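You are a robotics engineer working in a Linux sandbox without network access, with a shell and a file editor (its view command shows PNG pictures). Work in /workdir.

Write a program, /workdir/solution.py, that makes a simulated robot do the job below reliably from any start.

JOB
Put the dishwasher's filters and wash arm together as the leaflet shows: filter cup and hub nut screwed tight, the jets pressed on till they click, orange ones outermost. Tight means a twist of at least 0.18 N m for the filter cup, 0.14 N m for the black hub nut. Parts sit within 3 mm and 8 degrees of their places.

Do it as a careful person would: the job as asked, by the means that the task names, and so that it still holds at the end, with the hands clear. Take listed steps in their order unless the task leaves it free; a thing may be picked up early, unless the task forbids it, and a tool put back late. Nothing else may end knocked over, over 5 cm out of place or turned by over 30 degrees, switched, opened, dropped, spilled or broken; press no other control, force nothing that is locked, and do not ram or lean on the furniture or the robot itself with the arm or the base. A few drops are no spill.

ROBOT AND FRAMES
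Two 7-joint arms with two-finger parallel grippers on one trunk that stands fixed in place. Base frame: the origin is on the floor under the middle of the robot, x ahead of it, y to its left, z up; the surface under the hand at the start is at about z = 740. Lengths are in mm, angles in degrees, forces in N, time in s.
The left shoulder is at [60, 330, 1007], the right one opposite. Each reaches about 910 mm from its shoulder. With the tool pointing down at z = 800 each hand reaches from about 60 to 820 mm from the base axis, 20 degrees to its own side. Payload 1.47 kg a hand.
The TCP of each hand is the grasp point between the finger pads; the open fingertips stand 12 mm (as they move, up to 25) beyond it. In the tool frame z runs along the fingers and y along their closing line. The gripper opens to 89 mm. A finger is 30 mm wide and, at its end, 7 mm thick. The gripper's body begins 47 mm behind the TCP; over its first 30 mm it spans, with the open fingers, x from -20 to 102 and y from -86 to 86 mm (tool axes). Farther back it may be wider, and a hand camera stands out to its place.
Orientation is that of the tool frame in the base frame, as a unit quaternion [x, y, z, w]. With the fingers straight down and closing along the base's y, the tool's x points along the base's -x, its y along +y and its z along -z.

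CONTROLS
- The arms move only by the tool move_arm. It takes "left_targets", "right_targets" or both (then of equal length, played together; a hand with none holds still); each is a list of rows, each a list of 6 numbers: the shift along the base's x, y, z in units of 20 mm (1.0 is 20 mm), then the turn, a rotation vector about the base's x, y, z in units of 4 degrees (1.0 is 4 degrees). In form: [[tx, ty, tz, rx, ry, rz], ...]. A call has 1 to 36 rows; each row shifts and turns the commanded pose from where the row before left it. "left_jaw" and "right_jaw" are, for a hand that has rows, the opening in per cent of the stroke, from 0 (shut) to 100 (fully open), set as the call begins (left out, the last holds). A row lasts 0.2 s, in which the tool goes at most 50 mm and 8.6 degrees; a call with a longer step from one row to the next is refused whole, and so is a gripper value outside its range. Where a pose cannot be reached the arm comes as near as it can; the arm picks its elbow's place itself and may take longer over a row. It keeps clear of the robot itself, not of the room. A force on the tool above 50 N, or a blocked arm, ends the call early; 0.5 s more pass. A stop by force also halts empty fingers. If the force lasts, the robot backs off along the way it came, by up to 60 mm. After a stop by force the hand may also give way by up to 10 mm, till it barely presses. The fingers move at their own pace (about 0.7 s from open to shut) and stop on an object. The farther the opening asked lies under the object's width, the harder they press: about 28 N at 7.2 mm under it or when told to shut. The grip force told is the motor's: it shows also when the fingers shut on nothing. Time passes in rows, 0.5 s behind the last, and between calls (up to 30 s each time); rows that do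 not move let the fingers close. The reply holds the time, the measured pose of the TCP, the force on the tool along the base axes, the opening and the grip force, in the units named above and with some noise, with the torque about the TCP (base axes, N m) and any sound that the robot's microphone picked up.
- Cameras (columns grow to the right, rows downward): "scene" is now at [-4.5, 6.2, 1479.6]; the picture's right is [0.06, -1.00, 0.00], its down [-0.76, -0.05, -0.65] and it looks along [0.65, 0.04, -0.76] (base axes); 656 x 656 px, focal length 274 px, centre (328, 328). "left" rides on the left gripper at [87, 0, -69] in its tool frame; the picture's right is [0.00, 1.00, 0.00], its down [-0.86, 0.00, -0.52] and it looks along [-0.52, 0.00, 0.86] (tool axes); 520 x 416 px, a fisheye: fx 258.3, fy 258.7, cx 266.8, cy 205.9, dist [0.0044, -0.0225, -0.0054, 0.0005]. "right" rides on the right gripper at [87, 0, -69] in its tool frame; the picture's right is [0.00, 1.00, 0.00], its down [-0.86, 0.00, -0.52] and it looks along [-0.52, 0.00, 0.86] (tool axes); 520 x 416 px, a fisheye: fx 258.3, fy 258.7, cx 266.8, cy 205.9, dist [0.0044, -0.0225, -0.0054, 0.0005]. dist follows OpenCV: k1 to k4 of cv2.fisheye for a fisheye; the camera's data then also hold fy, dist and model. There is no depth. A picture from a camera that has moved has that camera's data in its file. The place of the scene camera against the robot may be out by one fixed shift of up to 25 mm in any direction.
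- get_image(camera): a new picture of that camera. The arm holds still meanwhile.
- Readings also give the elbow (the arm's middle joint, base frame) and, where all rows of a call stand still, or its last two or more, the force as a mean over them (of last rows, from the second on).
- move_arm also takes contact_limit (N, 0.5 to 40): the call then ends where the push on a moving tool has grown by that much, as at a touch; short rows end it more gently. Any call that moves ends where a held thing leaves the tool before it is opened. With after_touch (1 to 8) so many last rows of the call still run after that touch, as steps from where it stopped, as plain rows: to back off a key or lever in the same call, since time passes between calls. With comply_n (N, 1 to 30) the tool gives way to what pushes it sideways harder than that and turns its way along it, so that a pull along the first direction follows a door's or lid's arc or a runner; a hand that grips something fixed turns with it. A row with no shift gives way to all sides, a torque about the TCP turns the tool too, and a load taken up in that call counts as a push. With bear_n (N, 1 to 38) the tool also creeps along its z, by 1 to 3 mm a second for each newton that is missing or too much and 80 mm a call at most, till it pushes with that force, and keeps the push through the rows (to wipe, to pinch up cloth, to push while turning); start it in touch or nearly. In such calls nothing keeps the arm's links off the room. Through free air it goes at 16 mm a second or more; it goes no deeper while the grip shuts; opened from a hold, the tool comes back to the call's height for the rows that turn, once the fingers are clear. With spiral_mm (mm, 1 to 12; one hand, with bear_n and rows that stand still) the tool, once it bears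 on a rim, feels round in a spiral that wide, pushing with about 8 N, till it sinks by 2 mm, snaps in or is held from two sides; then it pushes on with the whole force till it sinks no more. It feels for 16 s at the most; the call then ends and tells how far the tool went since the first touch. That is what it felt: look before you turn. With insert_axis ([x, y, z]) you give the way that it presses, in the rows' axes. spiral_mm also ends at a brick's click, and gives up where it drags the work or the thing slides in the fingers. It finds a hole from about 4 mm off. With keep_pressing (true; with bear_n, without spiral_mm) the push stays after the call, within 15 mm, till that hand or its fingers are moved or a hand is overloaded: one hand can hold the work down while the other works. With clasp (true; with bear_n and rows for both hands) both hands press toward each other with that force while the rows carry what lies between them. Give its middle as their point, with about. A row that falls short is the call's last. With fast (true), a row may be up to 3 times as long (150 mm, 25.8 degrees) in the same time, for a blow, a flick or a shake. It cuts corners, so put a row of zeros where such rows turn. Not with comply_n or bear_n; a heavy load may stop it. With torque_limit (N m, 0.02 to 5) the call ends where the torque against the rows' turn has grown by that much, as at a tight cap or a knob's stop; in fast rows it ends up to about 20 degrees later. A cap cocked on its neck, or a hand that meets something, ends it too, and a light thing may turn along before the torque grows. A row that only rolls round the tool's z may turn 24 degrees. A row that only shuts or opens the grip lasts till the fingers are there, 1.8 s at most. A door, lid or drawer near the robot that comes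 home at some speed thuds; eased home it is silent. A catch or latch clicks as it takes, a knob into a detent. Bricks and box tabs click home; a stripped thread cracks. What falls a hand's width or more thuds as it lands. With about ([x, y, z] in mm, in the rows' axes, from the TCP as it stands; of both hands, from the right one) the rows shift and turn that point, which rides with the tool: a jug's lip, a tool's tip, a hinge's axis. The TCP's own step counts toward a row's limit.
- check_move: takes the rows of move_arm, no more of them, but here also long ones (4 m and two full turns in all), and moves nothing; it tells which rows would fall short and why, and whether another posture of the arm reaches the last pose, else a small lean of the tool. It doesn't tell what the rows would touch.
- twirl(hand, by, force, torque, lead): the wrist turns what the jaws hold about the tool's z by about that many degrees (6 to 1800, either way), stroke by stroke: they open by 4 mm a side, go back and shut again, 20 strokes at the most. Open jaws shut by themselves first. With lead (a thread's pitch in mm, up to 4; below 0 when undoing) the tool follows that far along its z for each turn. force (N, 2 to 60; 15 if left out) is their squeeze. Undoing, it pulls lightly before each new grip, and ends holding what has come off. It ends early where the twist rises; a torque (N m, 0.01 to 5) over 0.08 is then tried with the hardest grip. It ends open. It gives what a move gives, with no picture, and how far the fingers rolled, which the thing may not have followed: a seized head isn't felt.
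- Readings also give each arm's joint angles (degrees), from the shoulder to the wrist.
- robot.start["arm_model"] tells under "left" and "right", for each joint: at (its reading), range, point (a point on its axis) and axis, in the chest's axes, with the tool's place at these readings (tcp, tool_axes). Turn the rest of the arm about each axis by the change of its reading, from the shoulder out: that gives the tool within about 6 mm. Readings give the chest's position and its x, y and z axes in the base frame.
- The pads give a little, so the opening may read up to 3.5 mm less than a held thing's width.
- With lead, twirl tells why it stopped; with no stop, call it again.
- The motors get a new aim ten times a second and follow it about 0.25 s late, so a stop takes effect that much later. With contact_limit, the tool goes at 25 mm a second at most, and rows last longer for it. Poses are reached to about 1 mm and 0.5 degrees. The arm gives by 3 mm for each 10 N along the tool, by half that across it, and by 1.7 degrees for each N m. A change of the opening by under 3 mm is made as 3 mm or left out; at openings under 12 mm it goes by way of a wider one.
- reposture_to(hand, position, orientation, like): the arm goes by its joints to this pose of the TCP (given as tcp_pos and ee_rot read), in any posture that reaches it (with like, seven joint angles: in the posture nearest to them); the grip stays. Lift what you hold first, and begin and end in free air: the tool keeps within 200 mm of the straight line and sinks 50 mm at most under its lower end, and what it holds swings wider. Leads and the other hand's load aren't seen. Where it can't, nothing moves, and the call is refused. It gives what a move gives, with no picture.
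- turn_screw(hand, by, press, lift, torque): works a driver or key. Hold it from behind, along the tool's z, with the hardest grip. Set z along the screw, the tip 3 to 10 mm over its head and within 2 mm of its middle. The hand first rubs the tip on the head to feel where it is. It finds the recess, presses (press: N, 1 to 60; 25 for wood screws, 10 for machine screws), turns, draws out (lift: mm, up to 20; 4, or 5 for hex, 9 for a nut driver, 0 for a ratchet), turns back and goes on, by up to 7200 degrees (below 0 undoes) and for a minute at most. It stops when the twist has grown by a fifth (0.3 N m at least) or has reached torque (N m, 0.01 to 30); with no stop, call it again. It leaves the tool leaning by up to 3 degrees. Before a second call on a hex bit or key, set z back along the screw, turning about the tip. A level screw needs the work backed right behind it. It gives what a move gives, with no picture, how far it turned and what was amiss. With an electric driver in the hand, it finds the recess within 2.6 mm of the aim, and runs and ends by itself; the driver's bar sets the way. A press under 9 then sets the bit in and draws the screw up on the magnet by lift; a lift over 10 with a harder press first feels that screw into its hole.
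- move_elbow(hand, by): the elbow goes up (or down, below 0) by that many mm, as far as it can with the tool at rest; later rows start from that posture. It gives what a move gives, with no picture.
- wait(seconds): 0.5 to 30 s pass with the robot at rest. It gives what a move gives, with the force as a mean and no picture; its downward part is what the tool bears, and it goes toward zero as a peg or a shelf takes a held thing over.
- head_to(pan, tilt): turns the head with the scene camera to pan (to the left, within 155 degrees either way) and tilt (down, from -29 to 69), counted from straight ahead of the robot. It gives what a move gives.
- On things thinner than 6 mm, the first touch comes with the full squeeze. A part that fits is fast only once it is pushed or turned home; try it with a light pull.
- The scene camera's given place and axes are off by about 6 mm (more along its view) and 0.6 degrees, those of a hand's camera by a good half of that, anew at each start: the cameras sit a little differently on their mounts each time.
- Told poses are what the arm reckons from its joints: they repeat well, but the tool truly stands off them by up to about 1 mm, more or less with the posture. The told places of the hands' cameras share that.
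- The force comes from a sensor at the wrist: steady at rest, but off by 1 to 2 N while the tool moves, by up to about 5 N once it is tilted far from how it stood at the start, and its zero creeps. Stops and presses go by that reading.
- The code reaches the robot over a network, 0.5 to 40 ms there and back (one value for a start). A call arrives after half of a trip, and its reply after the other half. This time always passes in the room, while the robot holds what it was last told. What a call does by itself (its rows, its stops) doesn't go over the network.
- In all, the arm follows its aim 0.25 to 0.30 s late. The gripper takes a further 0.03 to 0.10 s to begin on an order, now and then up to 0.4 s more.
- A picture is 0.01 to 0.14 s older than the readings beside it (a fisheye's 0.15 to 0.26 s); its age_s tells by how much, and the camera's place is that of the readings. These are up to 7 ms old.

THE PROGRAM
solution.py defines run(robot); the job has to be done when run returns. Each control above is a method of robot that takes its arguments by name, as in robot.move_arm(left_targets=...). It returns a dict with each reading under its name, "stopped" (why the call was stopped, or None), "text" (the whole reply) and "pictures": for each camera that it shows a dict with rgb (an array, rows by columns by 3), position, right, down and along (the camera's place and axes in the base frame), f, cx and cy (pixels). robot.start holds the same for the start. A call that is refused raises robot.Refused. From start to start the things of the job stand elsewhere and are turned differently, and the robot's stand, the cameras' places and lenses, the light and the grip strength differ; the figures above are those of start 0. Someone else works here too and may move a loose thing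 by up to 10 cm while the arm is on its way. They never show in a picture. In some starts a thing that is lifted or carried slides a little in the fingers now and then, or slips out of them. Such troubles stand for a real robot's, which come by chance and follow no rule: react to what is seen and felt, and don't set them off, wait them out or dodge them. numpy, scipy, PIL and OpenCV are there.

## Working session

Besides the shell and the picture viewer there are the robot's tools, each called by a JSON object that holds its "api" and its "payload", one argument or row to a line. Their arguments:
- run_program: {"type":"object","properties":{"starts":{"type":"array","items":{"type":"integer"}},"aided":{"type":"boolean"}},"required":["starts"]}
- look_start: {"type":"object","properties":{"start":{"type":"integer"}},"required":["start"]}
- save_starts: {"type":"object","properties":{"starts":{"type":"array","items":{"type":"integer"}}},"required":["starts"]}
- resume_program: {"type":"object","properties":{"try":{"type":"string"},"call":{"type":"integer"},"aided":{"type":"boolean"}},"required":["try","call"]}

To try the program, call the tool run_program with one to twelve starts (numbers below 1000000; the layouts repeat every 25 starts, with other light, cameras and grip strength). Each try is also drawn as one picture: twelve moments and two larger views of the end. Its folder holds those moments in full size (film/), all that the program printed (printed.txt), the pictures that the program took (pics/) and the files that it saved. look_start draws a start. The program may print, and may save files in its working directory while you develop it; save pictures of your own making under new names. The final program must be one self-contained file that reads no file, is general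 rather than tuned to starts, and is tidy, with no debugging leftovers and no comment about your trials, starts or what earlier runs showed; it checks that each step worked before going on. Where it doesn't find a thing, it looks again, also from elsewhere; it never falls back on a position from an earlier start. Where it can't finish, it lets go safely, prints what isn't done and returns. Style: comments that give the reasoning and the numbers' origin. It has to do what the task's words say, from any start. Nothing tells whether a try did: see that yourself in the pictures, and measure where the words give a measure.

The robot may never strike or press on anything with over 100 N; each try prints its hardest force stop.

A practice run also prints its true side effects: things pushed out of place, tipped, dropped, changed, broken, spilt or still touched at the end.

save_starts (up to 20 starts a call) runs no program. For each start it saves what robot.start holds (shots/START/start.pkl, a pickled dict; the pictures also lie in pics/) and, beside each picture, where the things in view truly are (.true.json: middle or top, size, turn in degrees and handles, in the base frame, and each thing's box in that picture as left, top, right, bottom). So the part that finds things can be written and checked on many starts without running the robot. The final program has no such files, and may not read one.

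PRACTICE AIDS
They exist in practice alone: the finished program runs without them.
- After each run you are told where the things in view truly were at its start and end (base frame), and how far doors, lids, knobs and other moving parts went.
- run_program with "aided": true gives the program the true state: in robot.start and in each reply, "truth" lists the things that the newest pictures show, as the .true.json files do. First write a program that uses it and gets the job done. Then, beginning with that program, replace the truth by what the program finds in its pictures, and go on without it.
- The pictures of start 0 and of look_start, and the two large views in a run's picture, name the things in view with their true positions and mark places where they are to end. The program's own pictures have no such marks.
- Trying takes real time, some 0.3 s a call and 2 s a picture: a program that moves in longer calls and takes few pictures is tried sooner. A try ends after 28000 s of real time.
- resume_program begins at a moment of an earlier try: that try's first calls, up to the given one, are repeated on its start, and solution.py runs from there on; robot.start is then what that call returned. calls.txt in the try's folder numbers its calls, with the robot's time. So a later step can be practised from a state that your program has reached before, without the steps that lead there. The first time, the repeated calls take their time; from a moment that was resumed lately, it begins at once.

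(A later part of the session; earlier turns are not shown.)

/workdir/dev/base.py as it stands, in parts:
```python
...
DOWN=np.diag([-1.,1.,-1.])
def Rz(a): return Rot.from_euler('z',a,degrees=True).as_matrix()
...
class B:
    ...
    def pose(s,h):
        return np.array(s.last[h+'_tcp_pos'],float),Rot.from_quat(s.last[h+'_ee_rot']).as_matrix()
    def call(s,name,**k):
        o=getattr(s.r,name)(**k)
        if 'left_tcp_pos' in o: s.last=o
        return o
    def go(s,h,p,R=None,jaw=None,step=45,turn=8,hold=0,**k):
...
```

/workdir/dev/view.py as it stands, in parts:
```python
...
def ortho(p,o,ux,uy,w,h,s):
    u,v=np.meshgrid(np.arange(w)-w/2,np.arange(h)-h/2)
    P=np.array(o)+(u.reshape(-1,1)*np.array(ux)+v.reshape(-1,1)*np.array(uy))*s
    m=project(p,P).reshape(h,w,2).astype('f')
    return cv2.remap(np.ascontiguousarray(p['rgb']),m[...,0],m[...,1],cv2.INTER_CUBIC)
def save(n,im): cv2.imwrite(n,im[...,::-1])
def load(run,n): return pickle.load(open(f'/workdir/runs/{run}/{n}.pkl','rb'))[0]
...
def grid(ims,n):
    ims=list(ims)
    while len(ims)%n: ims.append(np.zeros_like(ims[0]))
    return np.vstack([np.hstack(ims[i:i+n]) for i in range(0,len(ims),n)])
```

View /workdir/runs/016_start1/film.png

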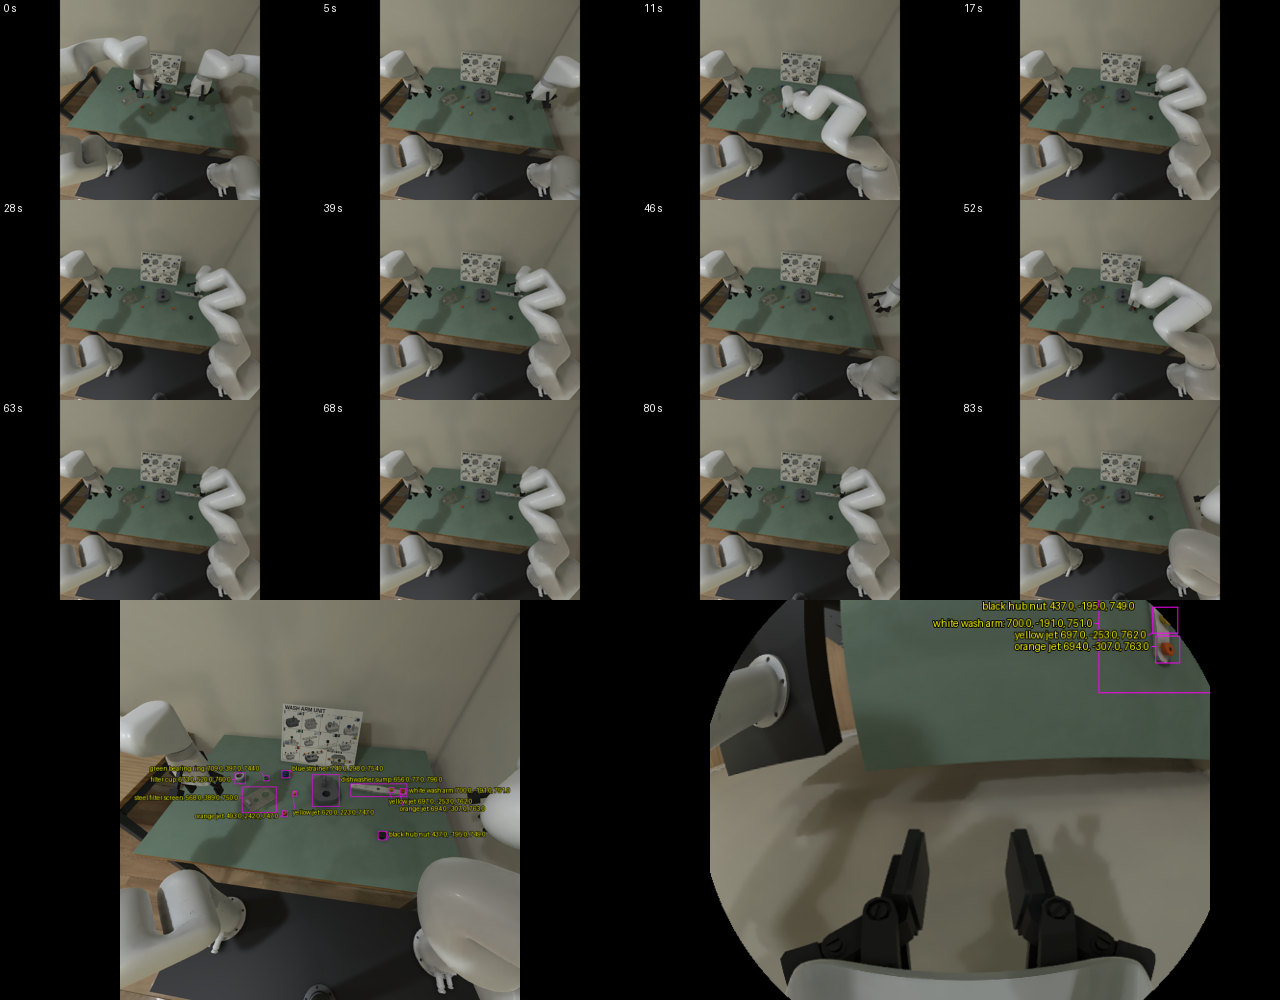

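```bash
cd /workdir; python - <<'E'
import cv2,numpy as np,pickle
ims=[cv2.resize(cv2.imread(f'shots/{s}/pics/000_scene.png'),(400,400),interpolation=cv2.INTER_AREA) for s in range(25)]
for s,im in enumerate(ims): cv2.putText(im,str(s),(5,25),0,.8,(0,255,255),2)
cv2.imwrite('/tmp/a.png',np.vstack([np.hstack(ims[i:i+5]) for i in range(0,25,5)]))
for s in range(25):
    st=pickle.load(open(f'shots/{s}/start.pkl','rb')); print(s,st['left_elbow'],st['right_elbow'],st['left_joint angles'],st['right_joint angles'])
print(st['arm_model']); print(st.keys())
E
```

```text
0 [39.0, 364.1, 1302.1] [76.0, -460.1, 1274.0] [39.2, -17.1, -14.9, 121.5, -4.6, 75.1, -153.9] [79.8, -32.0, -47.8, 124.2, -23.5, 79.5, -138.7]
1 [28.8, 399.0, 1294.9] [90.9, -411.9, 1292.1] [53.6, -24.2, -17.1, 120.8, -7.0, 82.6, -141.2] [83.0, -21.7, -50.7, 121.1, -17.3, 73.8, -140.6]
2 [52.3, 352.8, 1304.1] [53.0, -495.0, 1255.0] [39.1, -13.9, -14.1, 126.1, -3.7, 67.5, -153.4] [75.7, -40.9, -40.6, 118.4, -25.4, 94.3, -139.3]
3 [46.0, 357.0, 1303.0] [70.1, -467.9, 1271.1] [39.3, -15.2, -13.8, 114.7, -3.6, 80.1, -153.4] [78.9, -34.2, -44.0, 116.9, -23.0, 89.2, -139.4]
4 [57.1, 348.1, 1304.0] [100.0, -486.0, 1258.0] [39.7, -12.6, -13.5, 121.4, -3.0, 70.8, -152.5] [87.7, -36.4, -62.0, 119.9, -32.0, 80.8, -143.1]
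5 [46.9, 304.0, 1302.9] [84.0, -445.2, 1280.9] [-47.6, -15.5, 9.2, 116.0, 2.5, 79.4, 140.8] [82.3, -28.8, -47.9, 118.1, -21.2, 82.6, -139.0]
6 [73.8, 333.0, 1304.0] [56.9, -460.9, 1273.9] [41.0, -8.3, -12.0, 113.3, -1.8, 74.8, -150.4] [69.7, -30.8, -54.6, 124.8, -25.6, 75.7, -154.2]
7 [47.9, 355.9, 1302.9] [76.0, -437.0, 1284.1] [39.4, -14.8, -13.7, 114.3, -3.5, 80.1, -153.2] [74.3, -24.9, -58.0, 123.9, -22.1, 71.4, -153.6]
8 [57.1, 325.1, 1305.0] [63.1, -482.0, 1263.1] [32.8, -10.0, 6.6, 112.8, 1.1, 77.1, -141.0] [77.3, -37.3, -43.3, 120.0, -24.6, 89.1, -139.1]
9 [59.0, 356.0, 1303.0] [40.0, -365.0, 1302.1] [38.9, -12.7, -22.4, 124.5, -5.2, 67.4, -161.1] [47.3, -17.6, -10.1, 117.3, -3.1, 80.2, -141.7]
10 [51.2, 354.1, 1303.9] [80.0, -452.0, 1278.3] [39.7, -14.2, -14.0, 119.6, -3.6, 74.3, -152.9] [80.7, -30.2, -48.5, 123.7, -22.7, 78.5, -138.8]
11 [48.9, 304.0, 1303.2] [48.0, -397.0, 1296.7] [-52.3, -15.3, 8.4, 121.9, 2.3, 73.3, 135.1] [62.3, -22.0, -23.3, 119.9, -8.7, 80.5, -138.0]
12 [25.1, 437.9, 1282.0] [89.0, -418.0, 1290.0] [61.2, -31.4, -23.4, 120.7, -12.0, 88.5, -138.8] [82.7, -23.1, -49.7, 119.1, -17.9, 76.9, -140.3]
13 [24.9, 329.0, 1302.8] [95.1, -388.0, 1297.2] [-29.1, -15.7, -18.0, 123.6, -5.0, 71.5, 135.1] [84.3, -17.0, -51.1, 117.3, -13.7, 74.0, -141.8]
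14 [59.0, 322.9, 1305.0] [60.8, -489.1, 1259.0] [32.7, -9.5, 7.0, 111.9, 1.2, 77.5, -140.7] [76.7, -38.7, -45.7, 127.8, -26.9, 82.3, -138.1]
15 [50.1, 386.3, 1299.0] [63.0, -486.1, 1261.0] [60.5, -20.0, -20.9, 114.1, -7.2, 84.7, -138.7] [77.1, -37.9, -45.8, 127.0, -26.4, 82.3, -138.1]
16 [63.0, 431.0, 1287.2] [77.0, -329.0, 1303.8] [71.6, -26.5, -40.9, 119.4, -17.2, 81.7, -143.7] [40.7, -7.3, -11.4, 116.1, -1.5, 71.0, -150.2]
17 [38.0, 318.1, 1304.0] [88.1, -420.1, 1288.9] [-31.1, -14.9, -1.4, 111.1, -0.4, 83.7, 147.5] [76.8, -20.5, -65.1, 117.9, -19.5, 72.0, -160.6]
18 [147.1, 295.0, 1290.1] [58.1, -489.0, 1258.9] [7.3, 8.7, 26.3, 97.5, -3.9, 74.7, -145.7] [76.5, -39.2, -41.9, 119.1, -25.0, 92.0, -139.2]
19 [72.1, 341.0, 1304.0] [93.1, -397.0, 1294.8] [33.3, -8.9, -17.6, 120.3, -2.9, 68.2, -163.1] [83.3, -18.7, -51.1, 120.5, -15.2, 72.2, -141.4]
20 [87.0, 470.1, 1267.8] [45.0, -354.0, 1302.8] [84.5, -34.2, -49.5, 121.3, -25.5, 83.3, -136.3] [45.1, -15.4, -7.2, 117.5, -2.0, 77.8, -141.5]
21 [78.0, 319.1, 1303.8] [42.1, -450.8, 1277.9] [27.3, -6.2, 2.0, 112.3, 0.2, 73.8, -150.8] [62.7, -29.8, -49.0, 119.7, -22.3, 81.6, -158.8]
22 [107.9, 304.1, 1299.8] [42.1, -483.9, 1261.1] [23.1, 0.5, 5.8, 98.9, -0.1, 80.7, -151.1] [68.2, -36.8, -51.8, 129.0, -28.8, 77.5, -150.5]
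23 [85.9, 312.9, 1302.9] [34.0, -536.0, 1219.9] [27.4, -4.2, 3.0, 114.1, 0.1, 70.2, -149.7] [73.8, -52.0, -38.2, 123.5, -29.6, 100.1, -137.7]
24 [42.8, 401.0, 1296.0] [184.0, -483.0, 1229.9] [61.0, -23.1, -22.2, 118.1, -8.6, 83.5, -138.6] [113.7, -40.6, -88.5, 99.8, -41.0, 83.5, -148.6]
{'left': {'at': [61.01, -23.08, -22.21, 118.09, -8.56, 83.5, -138.61], 'range': [[-175.0, 175.0], [-116.0, 118.0], [-175.0, 175.0], [-3.0, 181.0], [-175.0, 175.0], [-95.0, 178.0], [-175.0, 175.0]], 'point': [[60.0, 330.0, 0.0], [60.0, 330.0, 0.0], [4.3, 430.5, 269.5], [43.4, 401.0, 288.6], [312.8, 178.9, 326.0], [312.8, 178.9, 326.0], [369.8, 128.6, 229.1]], 'axis': [[0.0, 0.0, -1.0], [0.8747, 0.4847, 0.0], [0.19, -0.3429, -0.92], [0.6412, 0.7529, -0.1482], [-0.7454, 0.657, 0.113], [0.6612, 0.7502, -0.0003], [0.0001, 0.0003, 1.0]], 'slides': [False, False, False, False, False, False, False], 'tcp': [369.8, 128.6, 79.3], 'tool_axes': [[-1.0, 0.0, 0.0001], [0.0, 1.0, -0.0003], [-0.0001, -0.0003, -1.0]]}, 'right': {'at': [113.73, -40.63, -88.51, 99.76, -41.01, 83.51, -148.65], 'range': [[-175.0, 175.0], [-116.0, 118.0], [-175.0, 175.0], [-3.0, 181.0], [-175.0, 175.0], [-95.0, 178.0], [-175.0, 175.0]], 'point': [[60.0, -330.0, 0.0], [60.0, -330.0, 0.0], [136.8, -504.7, 222.4], [184.4, -482.6, 223.3], [507.4, -346.1, 243.1], [507.4, -346.1, 243.1], [572.5, -306.8, 146.1]], 'axis': [[0.0, 0.0, 1.0], [-0.9155, -0.4024, 0.0], [0.262, -0.5961, 0.7589], [-0.329, 0.6841, 0.651], [0.8497, 0.5152, -0.1121], [-0.5186, 0.855, -0.0015], [0.0015, -0.0008, -1.0]], 'slides': [False, False, False, False, False, False, False], 'tcp': [572.7, -306.9, -3.7], 'tool_axes': [[-1.0, 0.002, -0.0015], [0.002, 1.0, -0.0008], [0.0015, -0.0008, -1.0]]}}
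dict_keys(['stopped', 'text', 't', 'left_tcp_pos', 'left_ee_rot', 'left_ft_force', 'left_ft_torque', 'left_grip_width', 'left_grip_force', 'left_joint angles', 'left_elbow', 'right_tcp_pos', 'right_ee_rot', 'right_ft_force', 'right_ft_torque', 'right_grip_width', 'right_grip_force', 'right_joint angles', 'right_elbow', 'chest position', 'chest axes', 'head pan, tilt', 'pictures', 'arm_model'])
```

View /tmp/a.png

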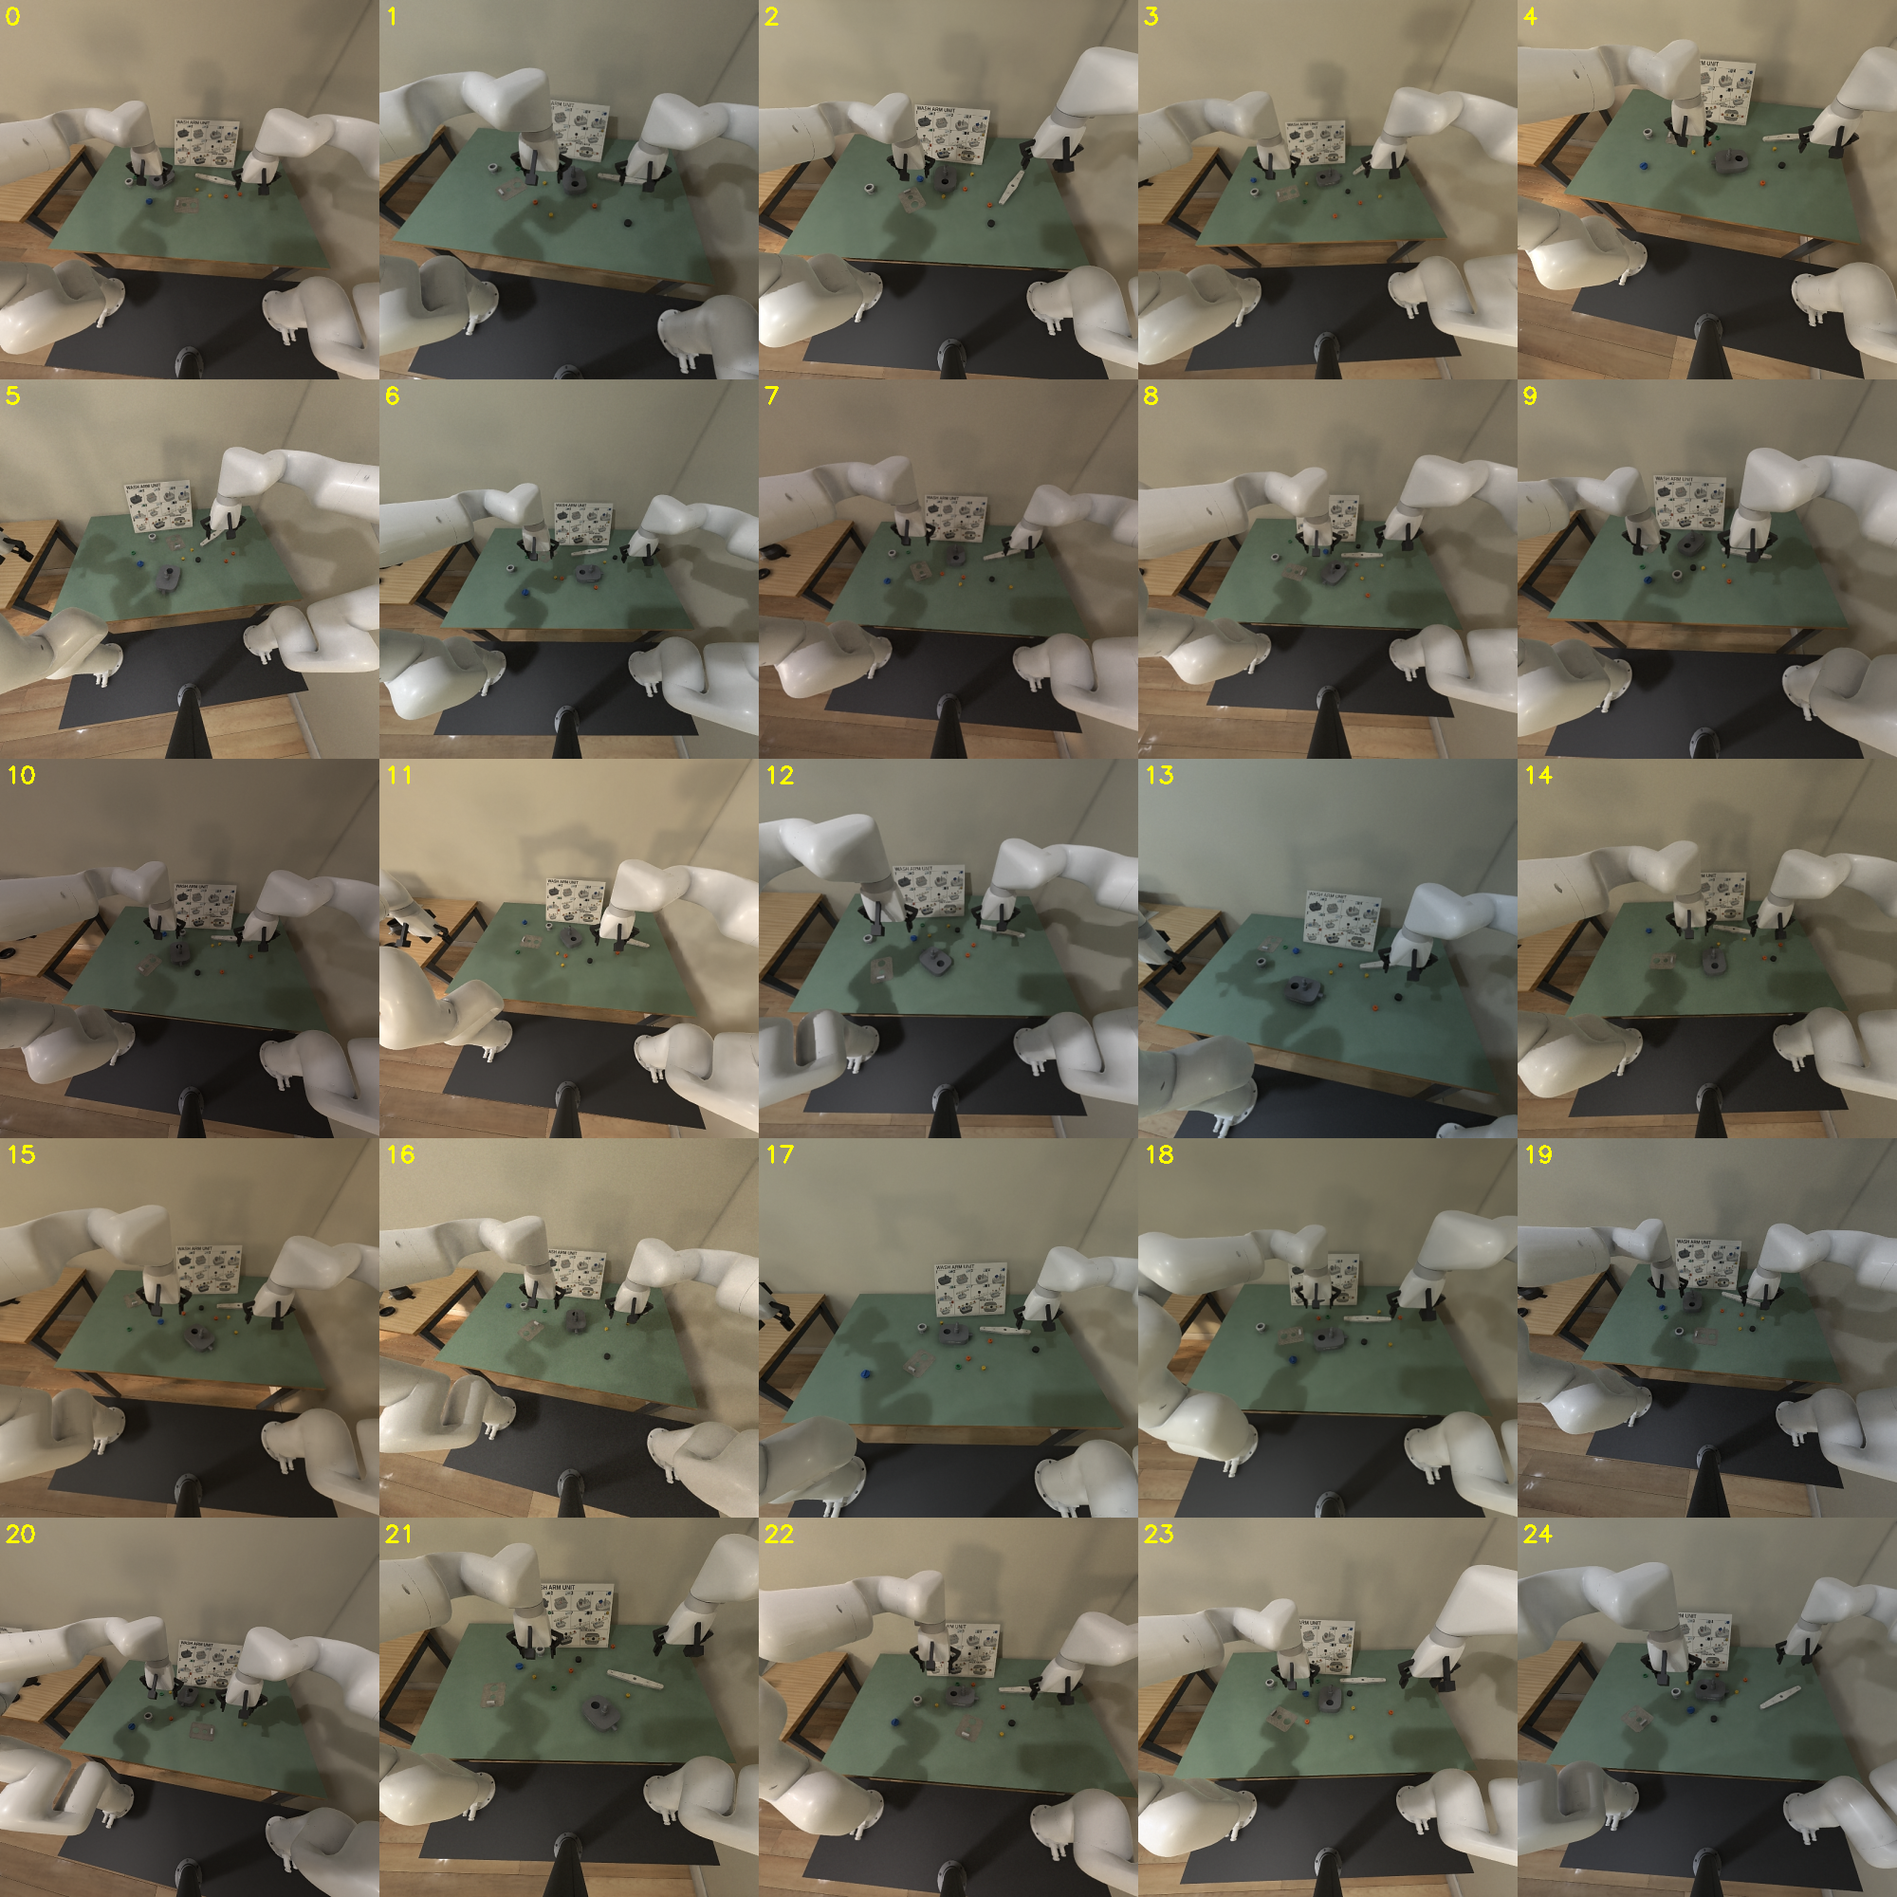

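```bash
cd /workdir; cat > /tmp/t.py <<'E'
import sys; sys.path.insert(0,'dev')
from view import *
ims=[]
for s in range(25):
    st=pickle.load(open(f'shots/{s}/start.pkl','rb')); p=st['pictures']['scene']
    im=ortho(p,(600,0,740),(0,-1,0),(-1,0,0),440,280,4.)
    im=np.clip(im*(110/np.median(im[:,:,1])),0,255).astype('u1')
    for y in (-500,-600,-700): cv2.line(im,(220-y//4,0),(220-y//4,280),(255,0,0),1)
    for x in (200,800,1000): cv2.line(im,(0,140-(x-600)//4),(440,140-(x-600)//4),(0,0,255),1)
    cv2.putText(im,str(s),(5,25),0,.8,(255,255,0),2); ims.append(im)
save('/tmp/a.png',grid(ims,4))
E
python /tmp/t.py
```

```text
(no output)
```

View /tmp/a.png

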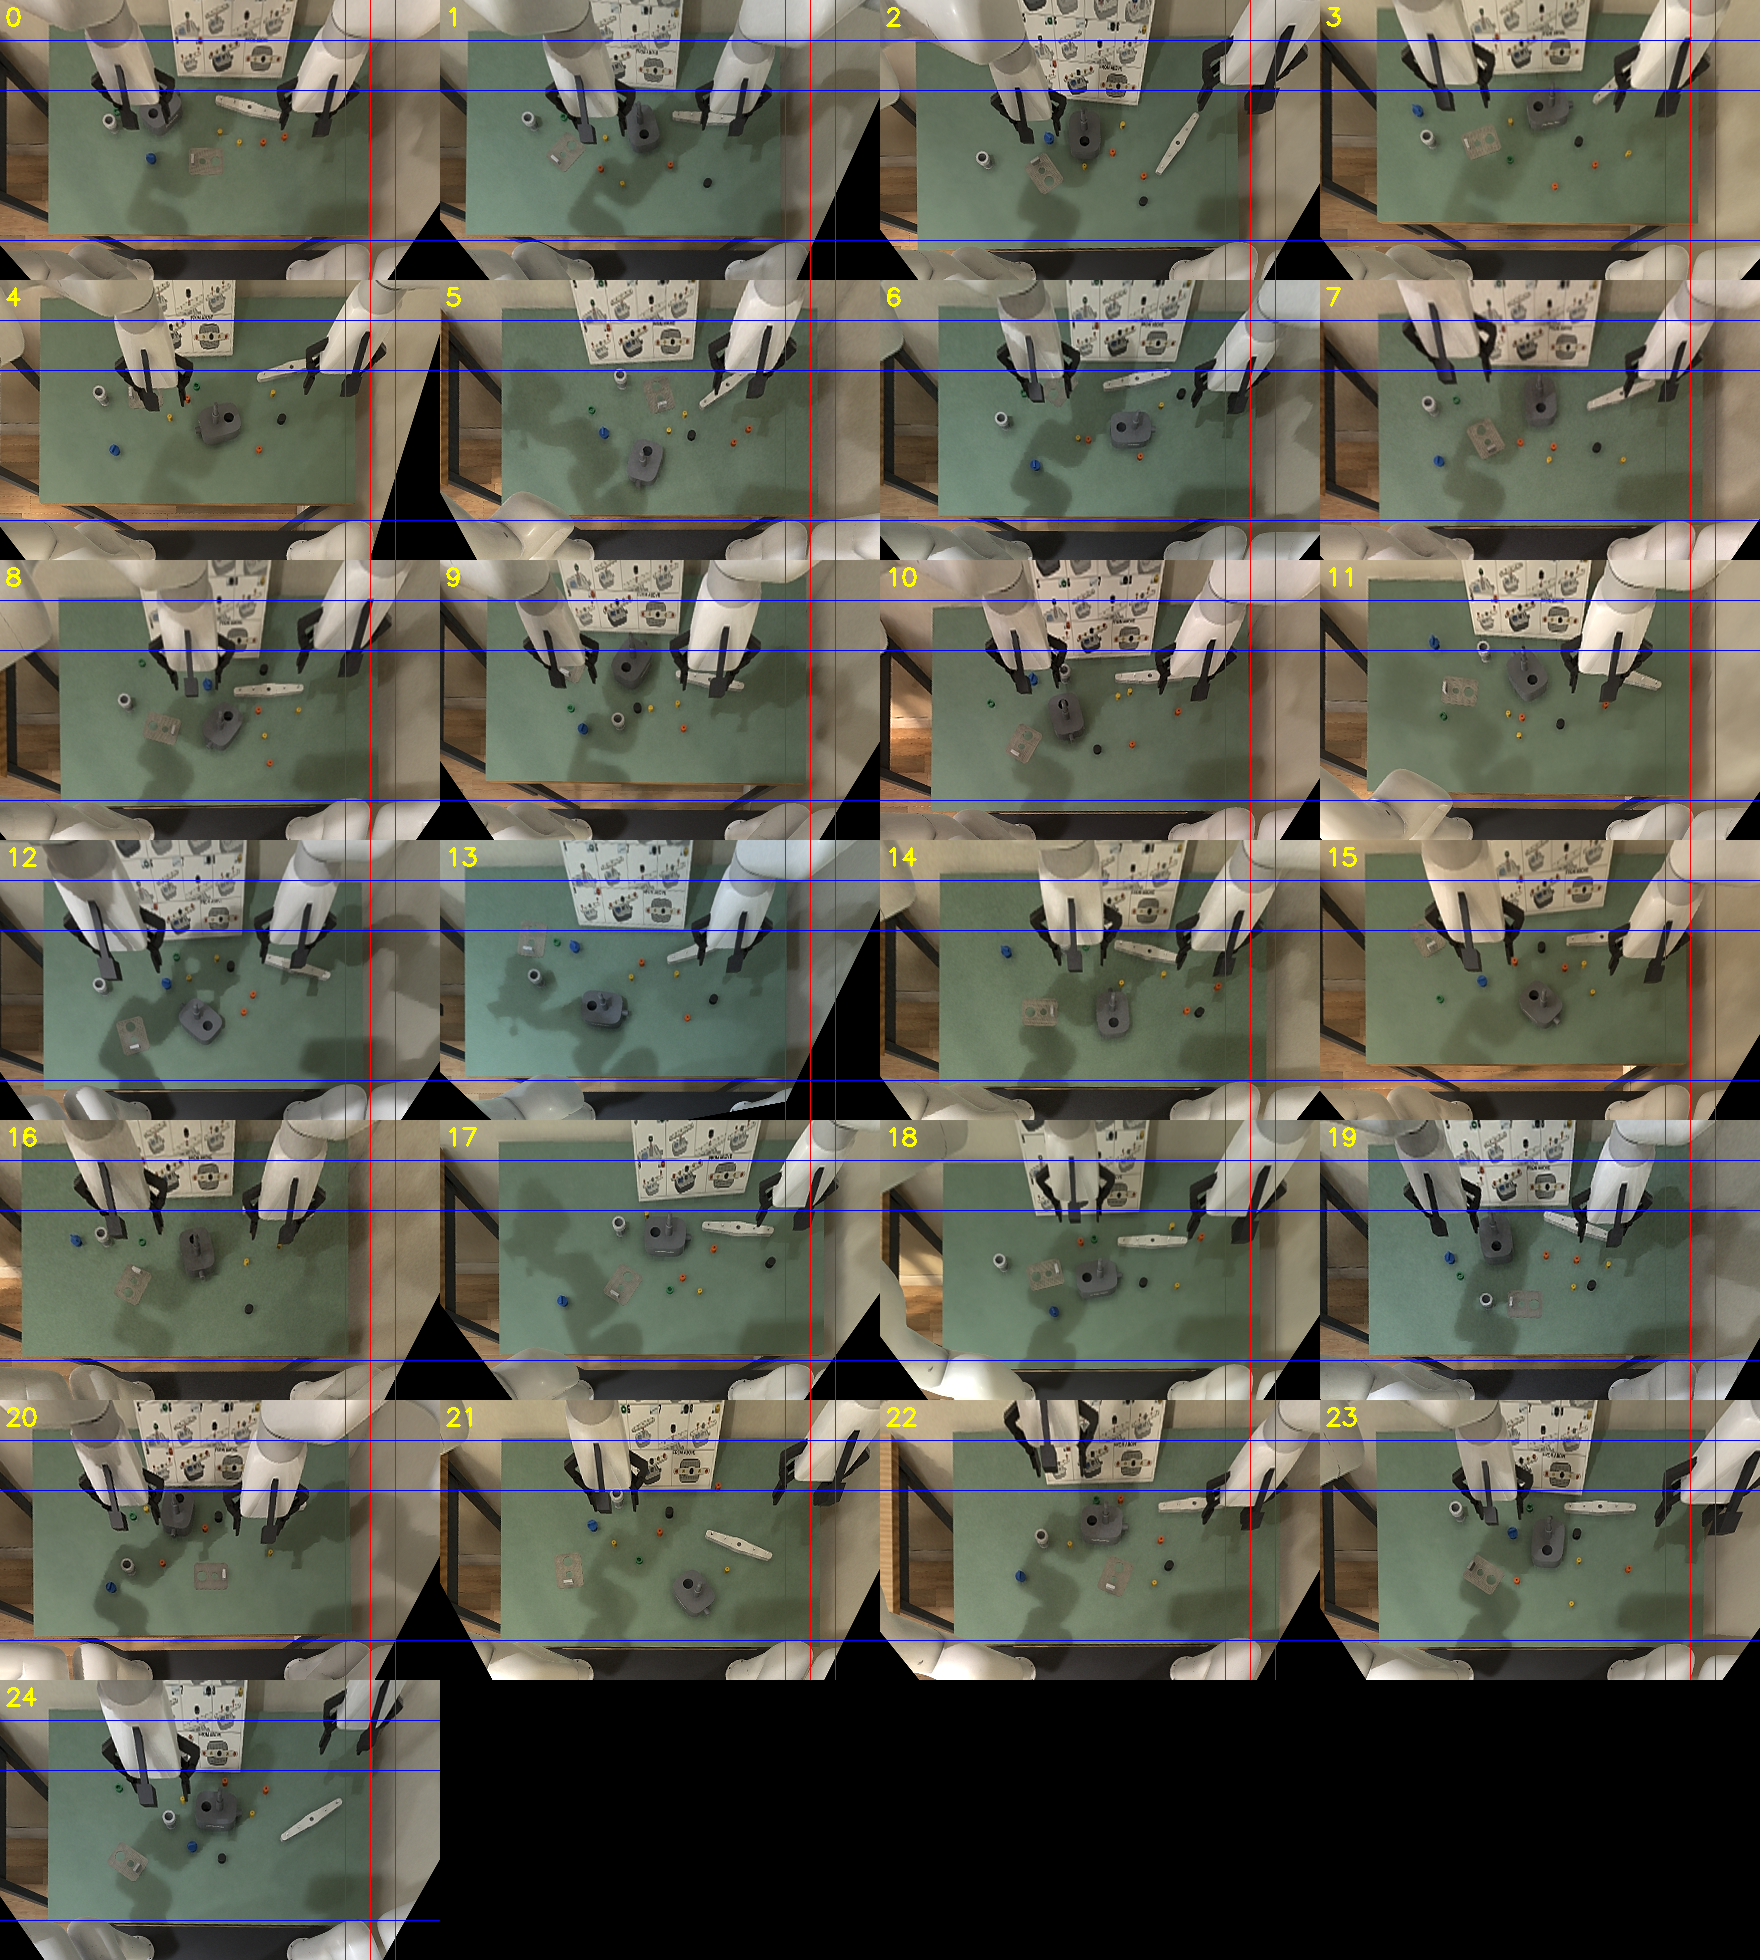

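```bash
cd /workdir; cat dev/base.py > solution.py; cat >> solution.py <<'E'
def run(robot):
    b=B(robot)
    def j(h,tag): 
        o=b.last; p,R=b.pose(h); print(h[0],tag,o['t'],p,np.round(Rot.from_matrix(R@DOWN.T).as_euler('ZYX',degrees=True)),o[h+'_joint angles'],o[h+'_elbow'],o['stopped'] or '',[l for l in o['text'].split('\n') if 'elbow' in l and not l.startswith(('left_','right_'))])
    for h,s in (('left',1),('right',-1)):
        j(h,'start')
        b.call('move_elbow',hand=h,by=100); j(h,'elbow up')
        def planar():
            p,R=b.pose(h); q=list(b.last[h+'_joint angles'])
            bear=np.degrees(np.arctan2(p[1]-330*s,p[0]-60)); yaw=Rot.from_matrix(R@DOWN.T).as_euler('ZYX',degrees=True)[0]
            like=[-s*bear,q[1],0,q[3],0,q[5],(s*(yaw-bear)-180+180)%360-180 if 0 else q[6]]
            b.call('reposture_to',hand=h,position=list(p),orientation=b.last[h+'_ee_rot'],like=like); j(h,'planar')
        planar()
        for p,yaw in [((400,330*s,1000),0),((650,330*s,900),0),((650,50*s,900),0),((450,50*s,900),0),((450,50*s,900),120*s),((450,50*s,900),240*s),((450,50*s,900),120*s),((450,50*s,900),0),((400,330*s,1000),0),((650,330*s,900),0),((650,50*s,900),0),((450,50*s,900),0),((300,330*s,1050),0)]:
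            b.go(h,p,Rz(yaw)@DOWN); j(h,'go')
        b.call('move_elbow',hand=h,by=100); j(h,'elbow up')
        planar()
        b.call('wait',seconds=5); j(h,'wait')
        b.call('move_arm',**{h+'_targets':[Z]*20}); j(h,'zero rows')
E
```

```text
(no output)
```

{"api": "run_program", "payload": {
  "starts": [7]
}}

```text
start 7: the program ran to its end; ended at 101 s after 38 calls; force stops 0; side effects: none; picture: runs/017_start7/film.png
truly, at the start (base frame, mm): dishwasher sump middle [659.0, 1.0, 796.0], turned 4.0 degrees; steel filter screen middle [523.0, 218.0, 750.0], turned -151.0 degrees; blue strainer middle [426.0, 401.0, 754.0], turned 172.0 degrees; green bearing ring middle [674.0, 334.0, 744.0], turned 24.0 degrees; white wash arm middle [688.0, -319.0, 751.0], turned 109.0 degrees; filter cup middle [632.0, 426.0, 760.0], turned 17.0 degrees; black hub nut middle [480.0, -224.0, 749.0], turned 93.0 degrees; yellow jet middle [433.0, -35.0, 747.0], turned -113.0 degrees; yellow jet middle [430.0, -327.0, 747.0], turned 106.0 degrees; orange jet middle [483.0, -53.0, 747.0], turned 1.0 degrees; orange jet middle [501.0, 79.0, 747.0], turned -90.0 degrees
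truly, at the end (base frame, mm): dishwasher sump middle [659.0, 1.0, 796.0], turned 4.0 degrees; steel filter screen middle [523.0, 218.0, 750.0], turned -151.0 degrees; blue strainer middle [426.0, 401.0, 754.0], turned 172.0 degrees; green bearing ring middle [674.0, 334.0, 744.0], turned 24.0 degrees; white wash arm middle [688.0, -319.0, 751.0], turned 109.0 degrees; filter cup middle [632.0, 426.0, 760.0], turned 17.0 degrees; black hub nut middle [480.0, -224.0, 749.0], turned 93.0 degrees; yellow jet middle [433.0, -35.0, 747.0], turned -113.0 degrees; yellow jet middle [430.0, -327.0, 747.0], turned 106.0 degrees; orange jet middle [483.0, -53.0, 747.0], turned 1.0 degrees; orange jet middle [501.0, 79.0, 747.0], turned -90.0 degrees
229.2]  []
r start 49.7 [ 468.1 -274.7  996. ] [0. 0. 0.] [74.2, -24.9, -57.9, 123.9, -22.1, 71.4, -153.6] [76.0, -437.0, 1284.1]  []
r elbow up 50.9 [ 468.1 -274.5  995.6] [0. 0. 0.] [52.0, -16.0, -40.2, 124.6, -11.0, 68.2, -162.9] [61.1, -384.1, 1300.0]  []
r planar 52.4 [ 467.8 -274.5  995.3] [0. 0. 0.] [13.2, -12.1, -5.1, 125.0, -1.0, 67.1, -171.4] [51.0, -337.2, 1303.9]  []
r go 54.1 [ 401.  -330.1 1000.8] [-0. -0. -0.] [10.3, -26.7, -8.7, 136.5, -4.3, 70.1, -175.9] [-23.1, -352.8, 1291.9]  []
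r go 57.4 [ 648.9 -329.6  900.7] [0. 0. 0.] [138.9, -38.1, -126.0, 91.5, -32.7, 67.4, -160.2] [241.8, -433.1, 1219.1]  []
r go 60.1 [651.5 -52.4 899.3] [ 0. -0.  0.] [174.5, -52.2, -126.7, 68.5, -40.4, 77.6, -135.9] [314.0, -312.0, 1162.0]  []
r go 62.4 [450.4 -48.5 899.4] [0. 0. 0.] [145.2, -23.7, -103.7, 119.4, -27.4, 57.9, -124.3] [195.1, -362.0, 1270.1]  []
r go 66.1 [450.2 -50.1 899.9] [-121.   -0.   -0.] [155.9, -13.7, -117.4, 120.2, -14.9, 54.6, -12.9] [163.9, -324.9, 1285.9]  []
r go 70.5 [449.4 -49.3 899.6] [120.  -0.  -0.] [154.5, -13.7, -115.9, 120.7, -15.2, 54.1, 106.8] [163.0, -327.0, 1285.9]  []
r go 74.0 [449.8 -49.6 899.6] [-120.    0.    0.] [141.1, -33.6, -96.2, 119.0, -38.3, 62.6, 3.5] [221.8, -393.9, 1247.9]  []
r go 77.5 [449.2 -49.4 899.1] [ 0. -0.  0.] [141.3, -56.0, -86.2, 116.5, -57.7, 78.4, -104.4] [281.0, -440.1, 1173.8]  []
r go 79.5 [ 400.2 -330.9 1000.5] [-0. -0.  0.] [88.9, -72.4, -54.0, 131.4, -52.3, 102.4, -129.5] [97.2, -601.0, 1125.0]  []
r go 81.3 [ 649.5 -329.8  899.1] [ 0.  0. -0.] [128.1, -70.3, -88.6, 87.2, -70.4, 93.0, -144.1] [271.9, -514.1, 1106.9]  []
r go 84.1 [650.5 -51.5 899.7] [-0. -0.  0.] [166.9, -69.8, -96.0, 66.8, -69.1, 92.3, -126.9] [342.0, -341.9, 1103.2]  []
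r go 86.4 [450.3 -48.5 900.7] [0. 0. 0.] [143.1, -66.6, -81.5, 115.1, -65.3, 87.3, -100.6] [304.0, -448.1, 1131.0]  []
r go 88.5 [ 299.8 -330.  1049.7] [ 0. -0. -0.] [92.2, -84.9, -35.8, 135.8, -42.4, 119.9, -116.1] [101.8, -617.0, 1075.9]  []
r elbow up 89.8 [ 300.  -329.7 1050.4] [-0.  0. -0.] [61.1, -64.1, -33.0, 139.0, -29.8, 99.7, -140.2] [-33.0, -558.0, 1175.0]  []
r planar 91.1 [ 300.6 -329.  1050.1] [ 0.  0. -0.] [29.8, -51.2, -18.4, 141.0, -14.3, 89.1, -161.7] [-102.9, -442.1, 1228.9]  []
r wait 96.6 [ 300.6 -329.  1050.3] [ 0.  0. -0.] [29.9, -51.3, -18.5, 141.0, -14.4, 89.1, -161.6] [-102.9, -442.9, 1228.9]  []
r zero rows 101.2 [ 300.6 -329.  1050.3] [ 0.  0. -0.] [29.9, -51.3, -18.5, 141.0, -14.4, 89.1, -161.6] [-102.9, -442.9, 1228.9]  []
```

```bash
cd /workdir; cat runs/017*/printed.txt
```

```text
l start 0.0 [ 431.6  167.9 1074.1] [0. 0. 0.] [39.4, -14.8, -13.7, 114.3, -3.5, 80.1, -153.2] [47.9, 355.9, 1302.9]  []
l elbow up 0.9 [ 431.5  168.  1074.2] [0. 0. 0.] [39.4, -14.8, -13.7, 114.3, -3.5, 80.1, -153.2] [47.9, 355.9, 1302.9]  []
l planar 1.9 [ 431.5  168.2 1074.4] [0. 0. 0.] [24.3, -14.3, -0.7, 114.2, -0.1, 80.1, -156.3] [41.0, 339.1, 1303.9]  []
l go 3.4 [400.1 330.5 999.8] [ 0. -0. -0.] [16.7, -27.6, -14.3, 136.8, -6.9, 70.1, -173.7] [-23.2, 367.9, 1289.8]  []
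l go 6.7 [649.7 329.9 901.3] [0. 0. 0.] [138.7, -38.4, -125.7, 91.3, -33.0, 67.7, -159.9] [243.1, 434.1, 1217.9]  []
l go 9.4 [650.4  50.7 898.8] [0. 0. 0.] [174.5, -52.3, -126.4, 68.6, -40.6, 77.6, -135.4] [314.2, 311.8, 1161.9]  []
l go 11.7 [449.6  49.1 899.4] [0. 0. 0.] [144.8, -23.7, -103.2, 119.6, -27.5, 57.9, -124.0] [194.9, 362.1, 1271.1]  []
l go 16.0 [449.6  50.9 899.9] [120.   0.   0.] [155.1, -13.2, -116.9, 120.8, -14.2, 54.0, -14.2] [161.0, 325.0, 1287.1]  []
l go 19.7 [449.3  48.6 899.4] [-120.   -0.    0.] [155.6, -13.4, -117.0, 120.7, -14.9, 53.9, 106.8] [162.1, 325.1, 1285.9]  []
l go 23.5 [448.6  50.5 899.9] [120.   0.  -0.] [141.0, -32.1, -96.6, 119.3, -36.8, 61.9, 2.6] [218.0, 390.8, 1251.8]  []
l go 27.3 [450.8  51.  899.3] [-0. -0. -0.] [141.0, -55.3, -86.5, 116.5, -57.2, 77.8, -105.1] [279.0, 439.9, 1176.0]  []
l go 29.2 [ 398.9  329.9 1000.9] [-0. -0. -0.] [88.1, -71.5, -53.9, 131.7, -51.5, 101.5, -130.1] [92.9, 599.0, 1128.8]  []
l go 31.2 [651.  329.6 900.2] [0. 1. 0.] [128.4, -68.9, -89.9, 86.7, -68.9, 91.9, -144.6] [271.0, 512.0, 1112.0]  []
l go 33.1 [650.7  52.5 899.3] [ 0. -0.  0.] [167.0, -69.6, -96.4, 66.8, -69.1, 92.4, -126.5] [341.0, 340.9, 1104.0]  []
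l go 34.8 [449.1  48.3 900.8] [-0. -0.  0.] [142.8, -65.4, -81.8, 115.6, -64.8, 86.3, -100.9] [301.0, 447.9, 1135.9]  []
l go 37.1 [ 300.1  329.7 1049.4] [-0. -0. -0.] [91.4, -84.4, -36.1, 135.8, -42.2, 119.2, -116.9] [97.9, 616.9, 1078.2]  []
l elbow up 38.4 [ 300.7  329.5 1050.3] [-0.  0. -0.] [60.1, -63.5, -32.8, 139.1, -29.3, 99.0, -141.2] [-35.9, 554.0, 1177.1]  []
l planar 39.7 [ 300.8  329.5 1050.6] [-0.  0.  0.] [29.9, -51.3, -18.5, 141.0, -14.4, 89.1, -161.9] [-103.1, 443.0, 1229.1]  []
l wait 45.2 [ 300.7  329.5 1050.4] [-0.  0.  0.] [30.1, -51.4, -18.6, 141.0, -14.5, 89.1, -161.8] [-103.0, 444.2, 1229.2]  []
l zero rows 49.7 [ 300.7  329.5 1050.4] [-0.  0.  0.] [30.1, -51.4, -18.6, 141.0, -14.5, 89.1, -161.8] [-103.0, 444.2, 1229.2]  []
r start 49.7 [ 468.1 -274.7  996. ] [0. 0. 0.] [74.2, -24.9, -57.9, 123.9, -22.1, 71.4, -153.6] [76.0, -437.0, 1284.1]  []
r elbow up 50.9 [ 468.1 -274.5  995.6] [0. 0. 0.] [52.0, -16.0, -40.2, 124.6, -11.0, 68.2, -162.9] [61.1, -384.1, 1300.0]  []
r planar 52.4 [ 467.8 -274.5  995.3] [0. 0. 0.] [13.2, -12.1, -5.1, 125.0, -1.0, 67.1, -171.4] [51.0, -337.2, 1303.9]  []
r go 54.1 [ 401.  -330.1 1000.8] [-0. -0. -0.] [10.3, -26.7, -8.7, 136.5, -4.3, 70.1, -175.9] [-23.1, -352.8, 1291.9]  []
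r go 57.4 [ 648.9 -329.6  900.7] [0. 0. 0.] [138.9, -38.1, -126.0, 91.5, -32.7, 67.4, -160.2] [241.8, -433.1, 1219.1]  []
r go 60.1 [651.5 -52.4 899.3] [ 0. -0.  0.] [174.5, -52.2, -126.7, 68.5, -40.4, 77.6, -135.9] [314.0, -312.0, 1162.0]  []
r go 62.4 [450.4 -48.5 899.4] [0. 0. 0.] [145.2, -23.7, -103.7, 119.4, -27.4, 57.9, -124.3] [195.1, -362.0, 1270.1]  []
r go 66.1 [450.2 -50.1 899.9] [-121.   -0.   -0.] [155.9, -13.7, -117.4, 120.2, -14.9, 54.6, -12.9] [163.9, -324.9, 1285.9]  []
r go 70.5 [449.4 -49.3 899.6] [120.  -0.  -0.] [154.5, -13.7, -115.9, 120.7, -15.2, 54.1, 106.8] [163.0, -327.0, 1285.9]  []
r go 74.0 [449.8 -49.6 899.6] [-120.    0.    0.] [141.1, -33.6, -96.2, 119.0, -38.3, 62.6, 3.5] [221.8, -393.9, 1247.9]  []
r go 77.5 [449.2 -49.4 899.1] [ 0. -0.  0.] [141.3, -56.0, -86.2, 116.5, -57.7, 78.4, -104.4] [281.0, -440.1, 1173.8]  []
r go 79.5 [ 400.2 -330.9 1000.5] [-0. -0.  0.] [88.9, -72.4, -54.0, 131.4, -52.3, 102.4, -129.5] [97.2, -601.0, 1125.0]  []
r go 81.3 [ 649.5 -329.8  899.1] [ 0.  0. -0.] [128.1, -70.3, -88.6, 87.2, -70.4, 93.0, -144.1] [271.9, -514.1, 1106.9]  []
r go 84.1 [650.5 -51.5 899.7] [-0. -0.  0.] [166.9, -69.8, -96.0, 66.8, -69.1, 92.3, -126.9] [342.0, -341.9, 1103.2]  []
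r go 86.4 [450.3 -48.5 900.7] [0. 0. 0.] [143.1, -66.6, -81.5, 115.1, -65.3, 87.3, -100.6] [304.0, -448.1, 1131.0]  []
r go 88.5 [ 299.8 -330.  1049.7] [ 0. -0. -0.] [92.2, -84.9, -35.8, 135.8, -42.4, 119.9, -116.1] [101.8, -617.0, 1075.9]  []
r elbow up 89.8 [ 300.  -329.7 1050.4] [-0.  0. -0.] [61.1, -64.1, -33.0, 139.0, -29.8, 99.7, -140.2] [-33.0, -558.0, 1175.0]  []
r planar 91.1 [ 300.6 -329.  1050.1] [ 0.  0. -0.] [29.8, -51.2, -18.4, 141.0, -14.3, 89.1, -161.7] [-102.9, -442.1, 1228.9]  []
r wait 96.6 [ 300.6 -329.  1050.3] [ 0.  0. -0.] [29.9, -51.3, -18.5, 141.0, -14.4, 89.1, -161.6] [-102.9, -442.9, 1228.9]  []
r zero rows 101.2 [ 300.6 -329.  1050.3] [ 0.  0. -0.] [29.9, -51.3, -18.5, 141.0, -14.4, 89.1, -161.6] [-102.9, -442.9, 1228.9]  []
```

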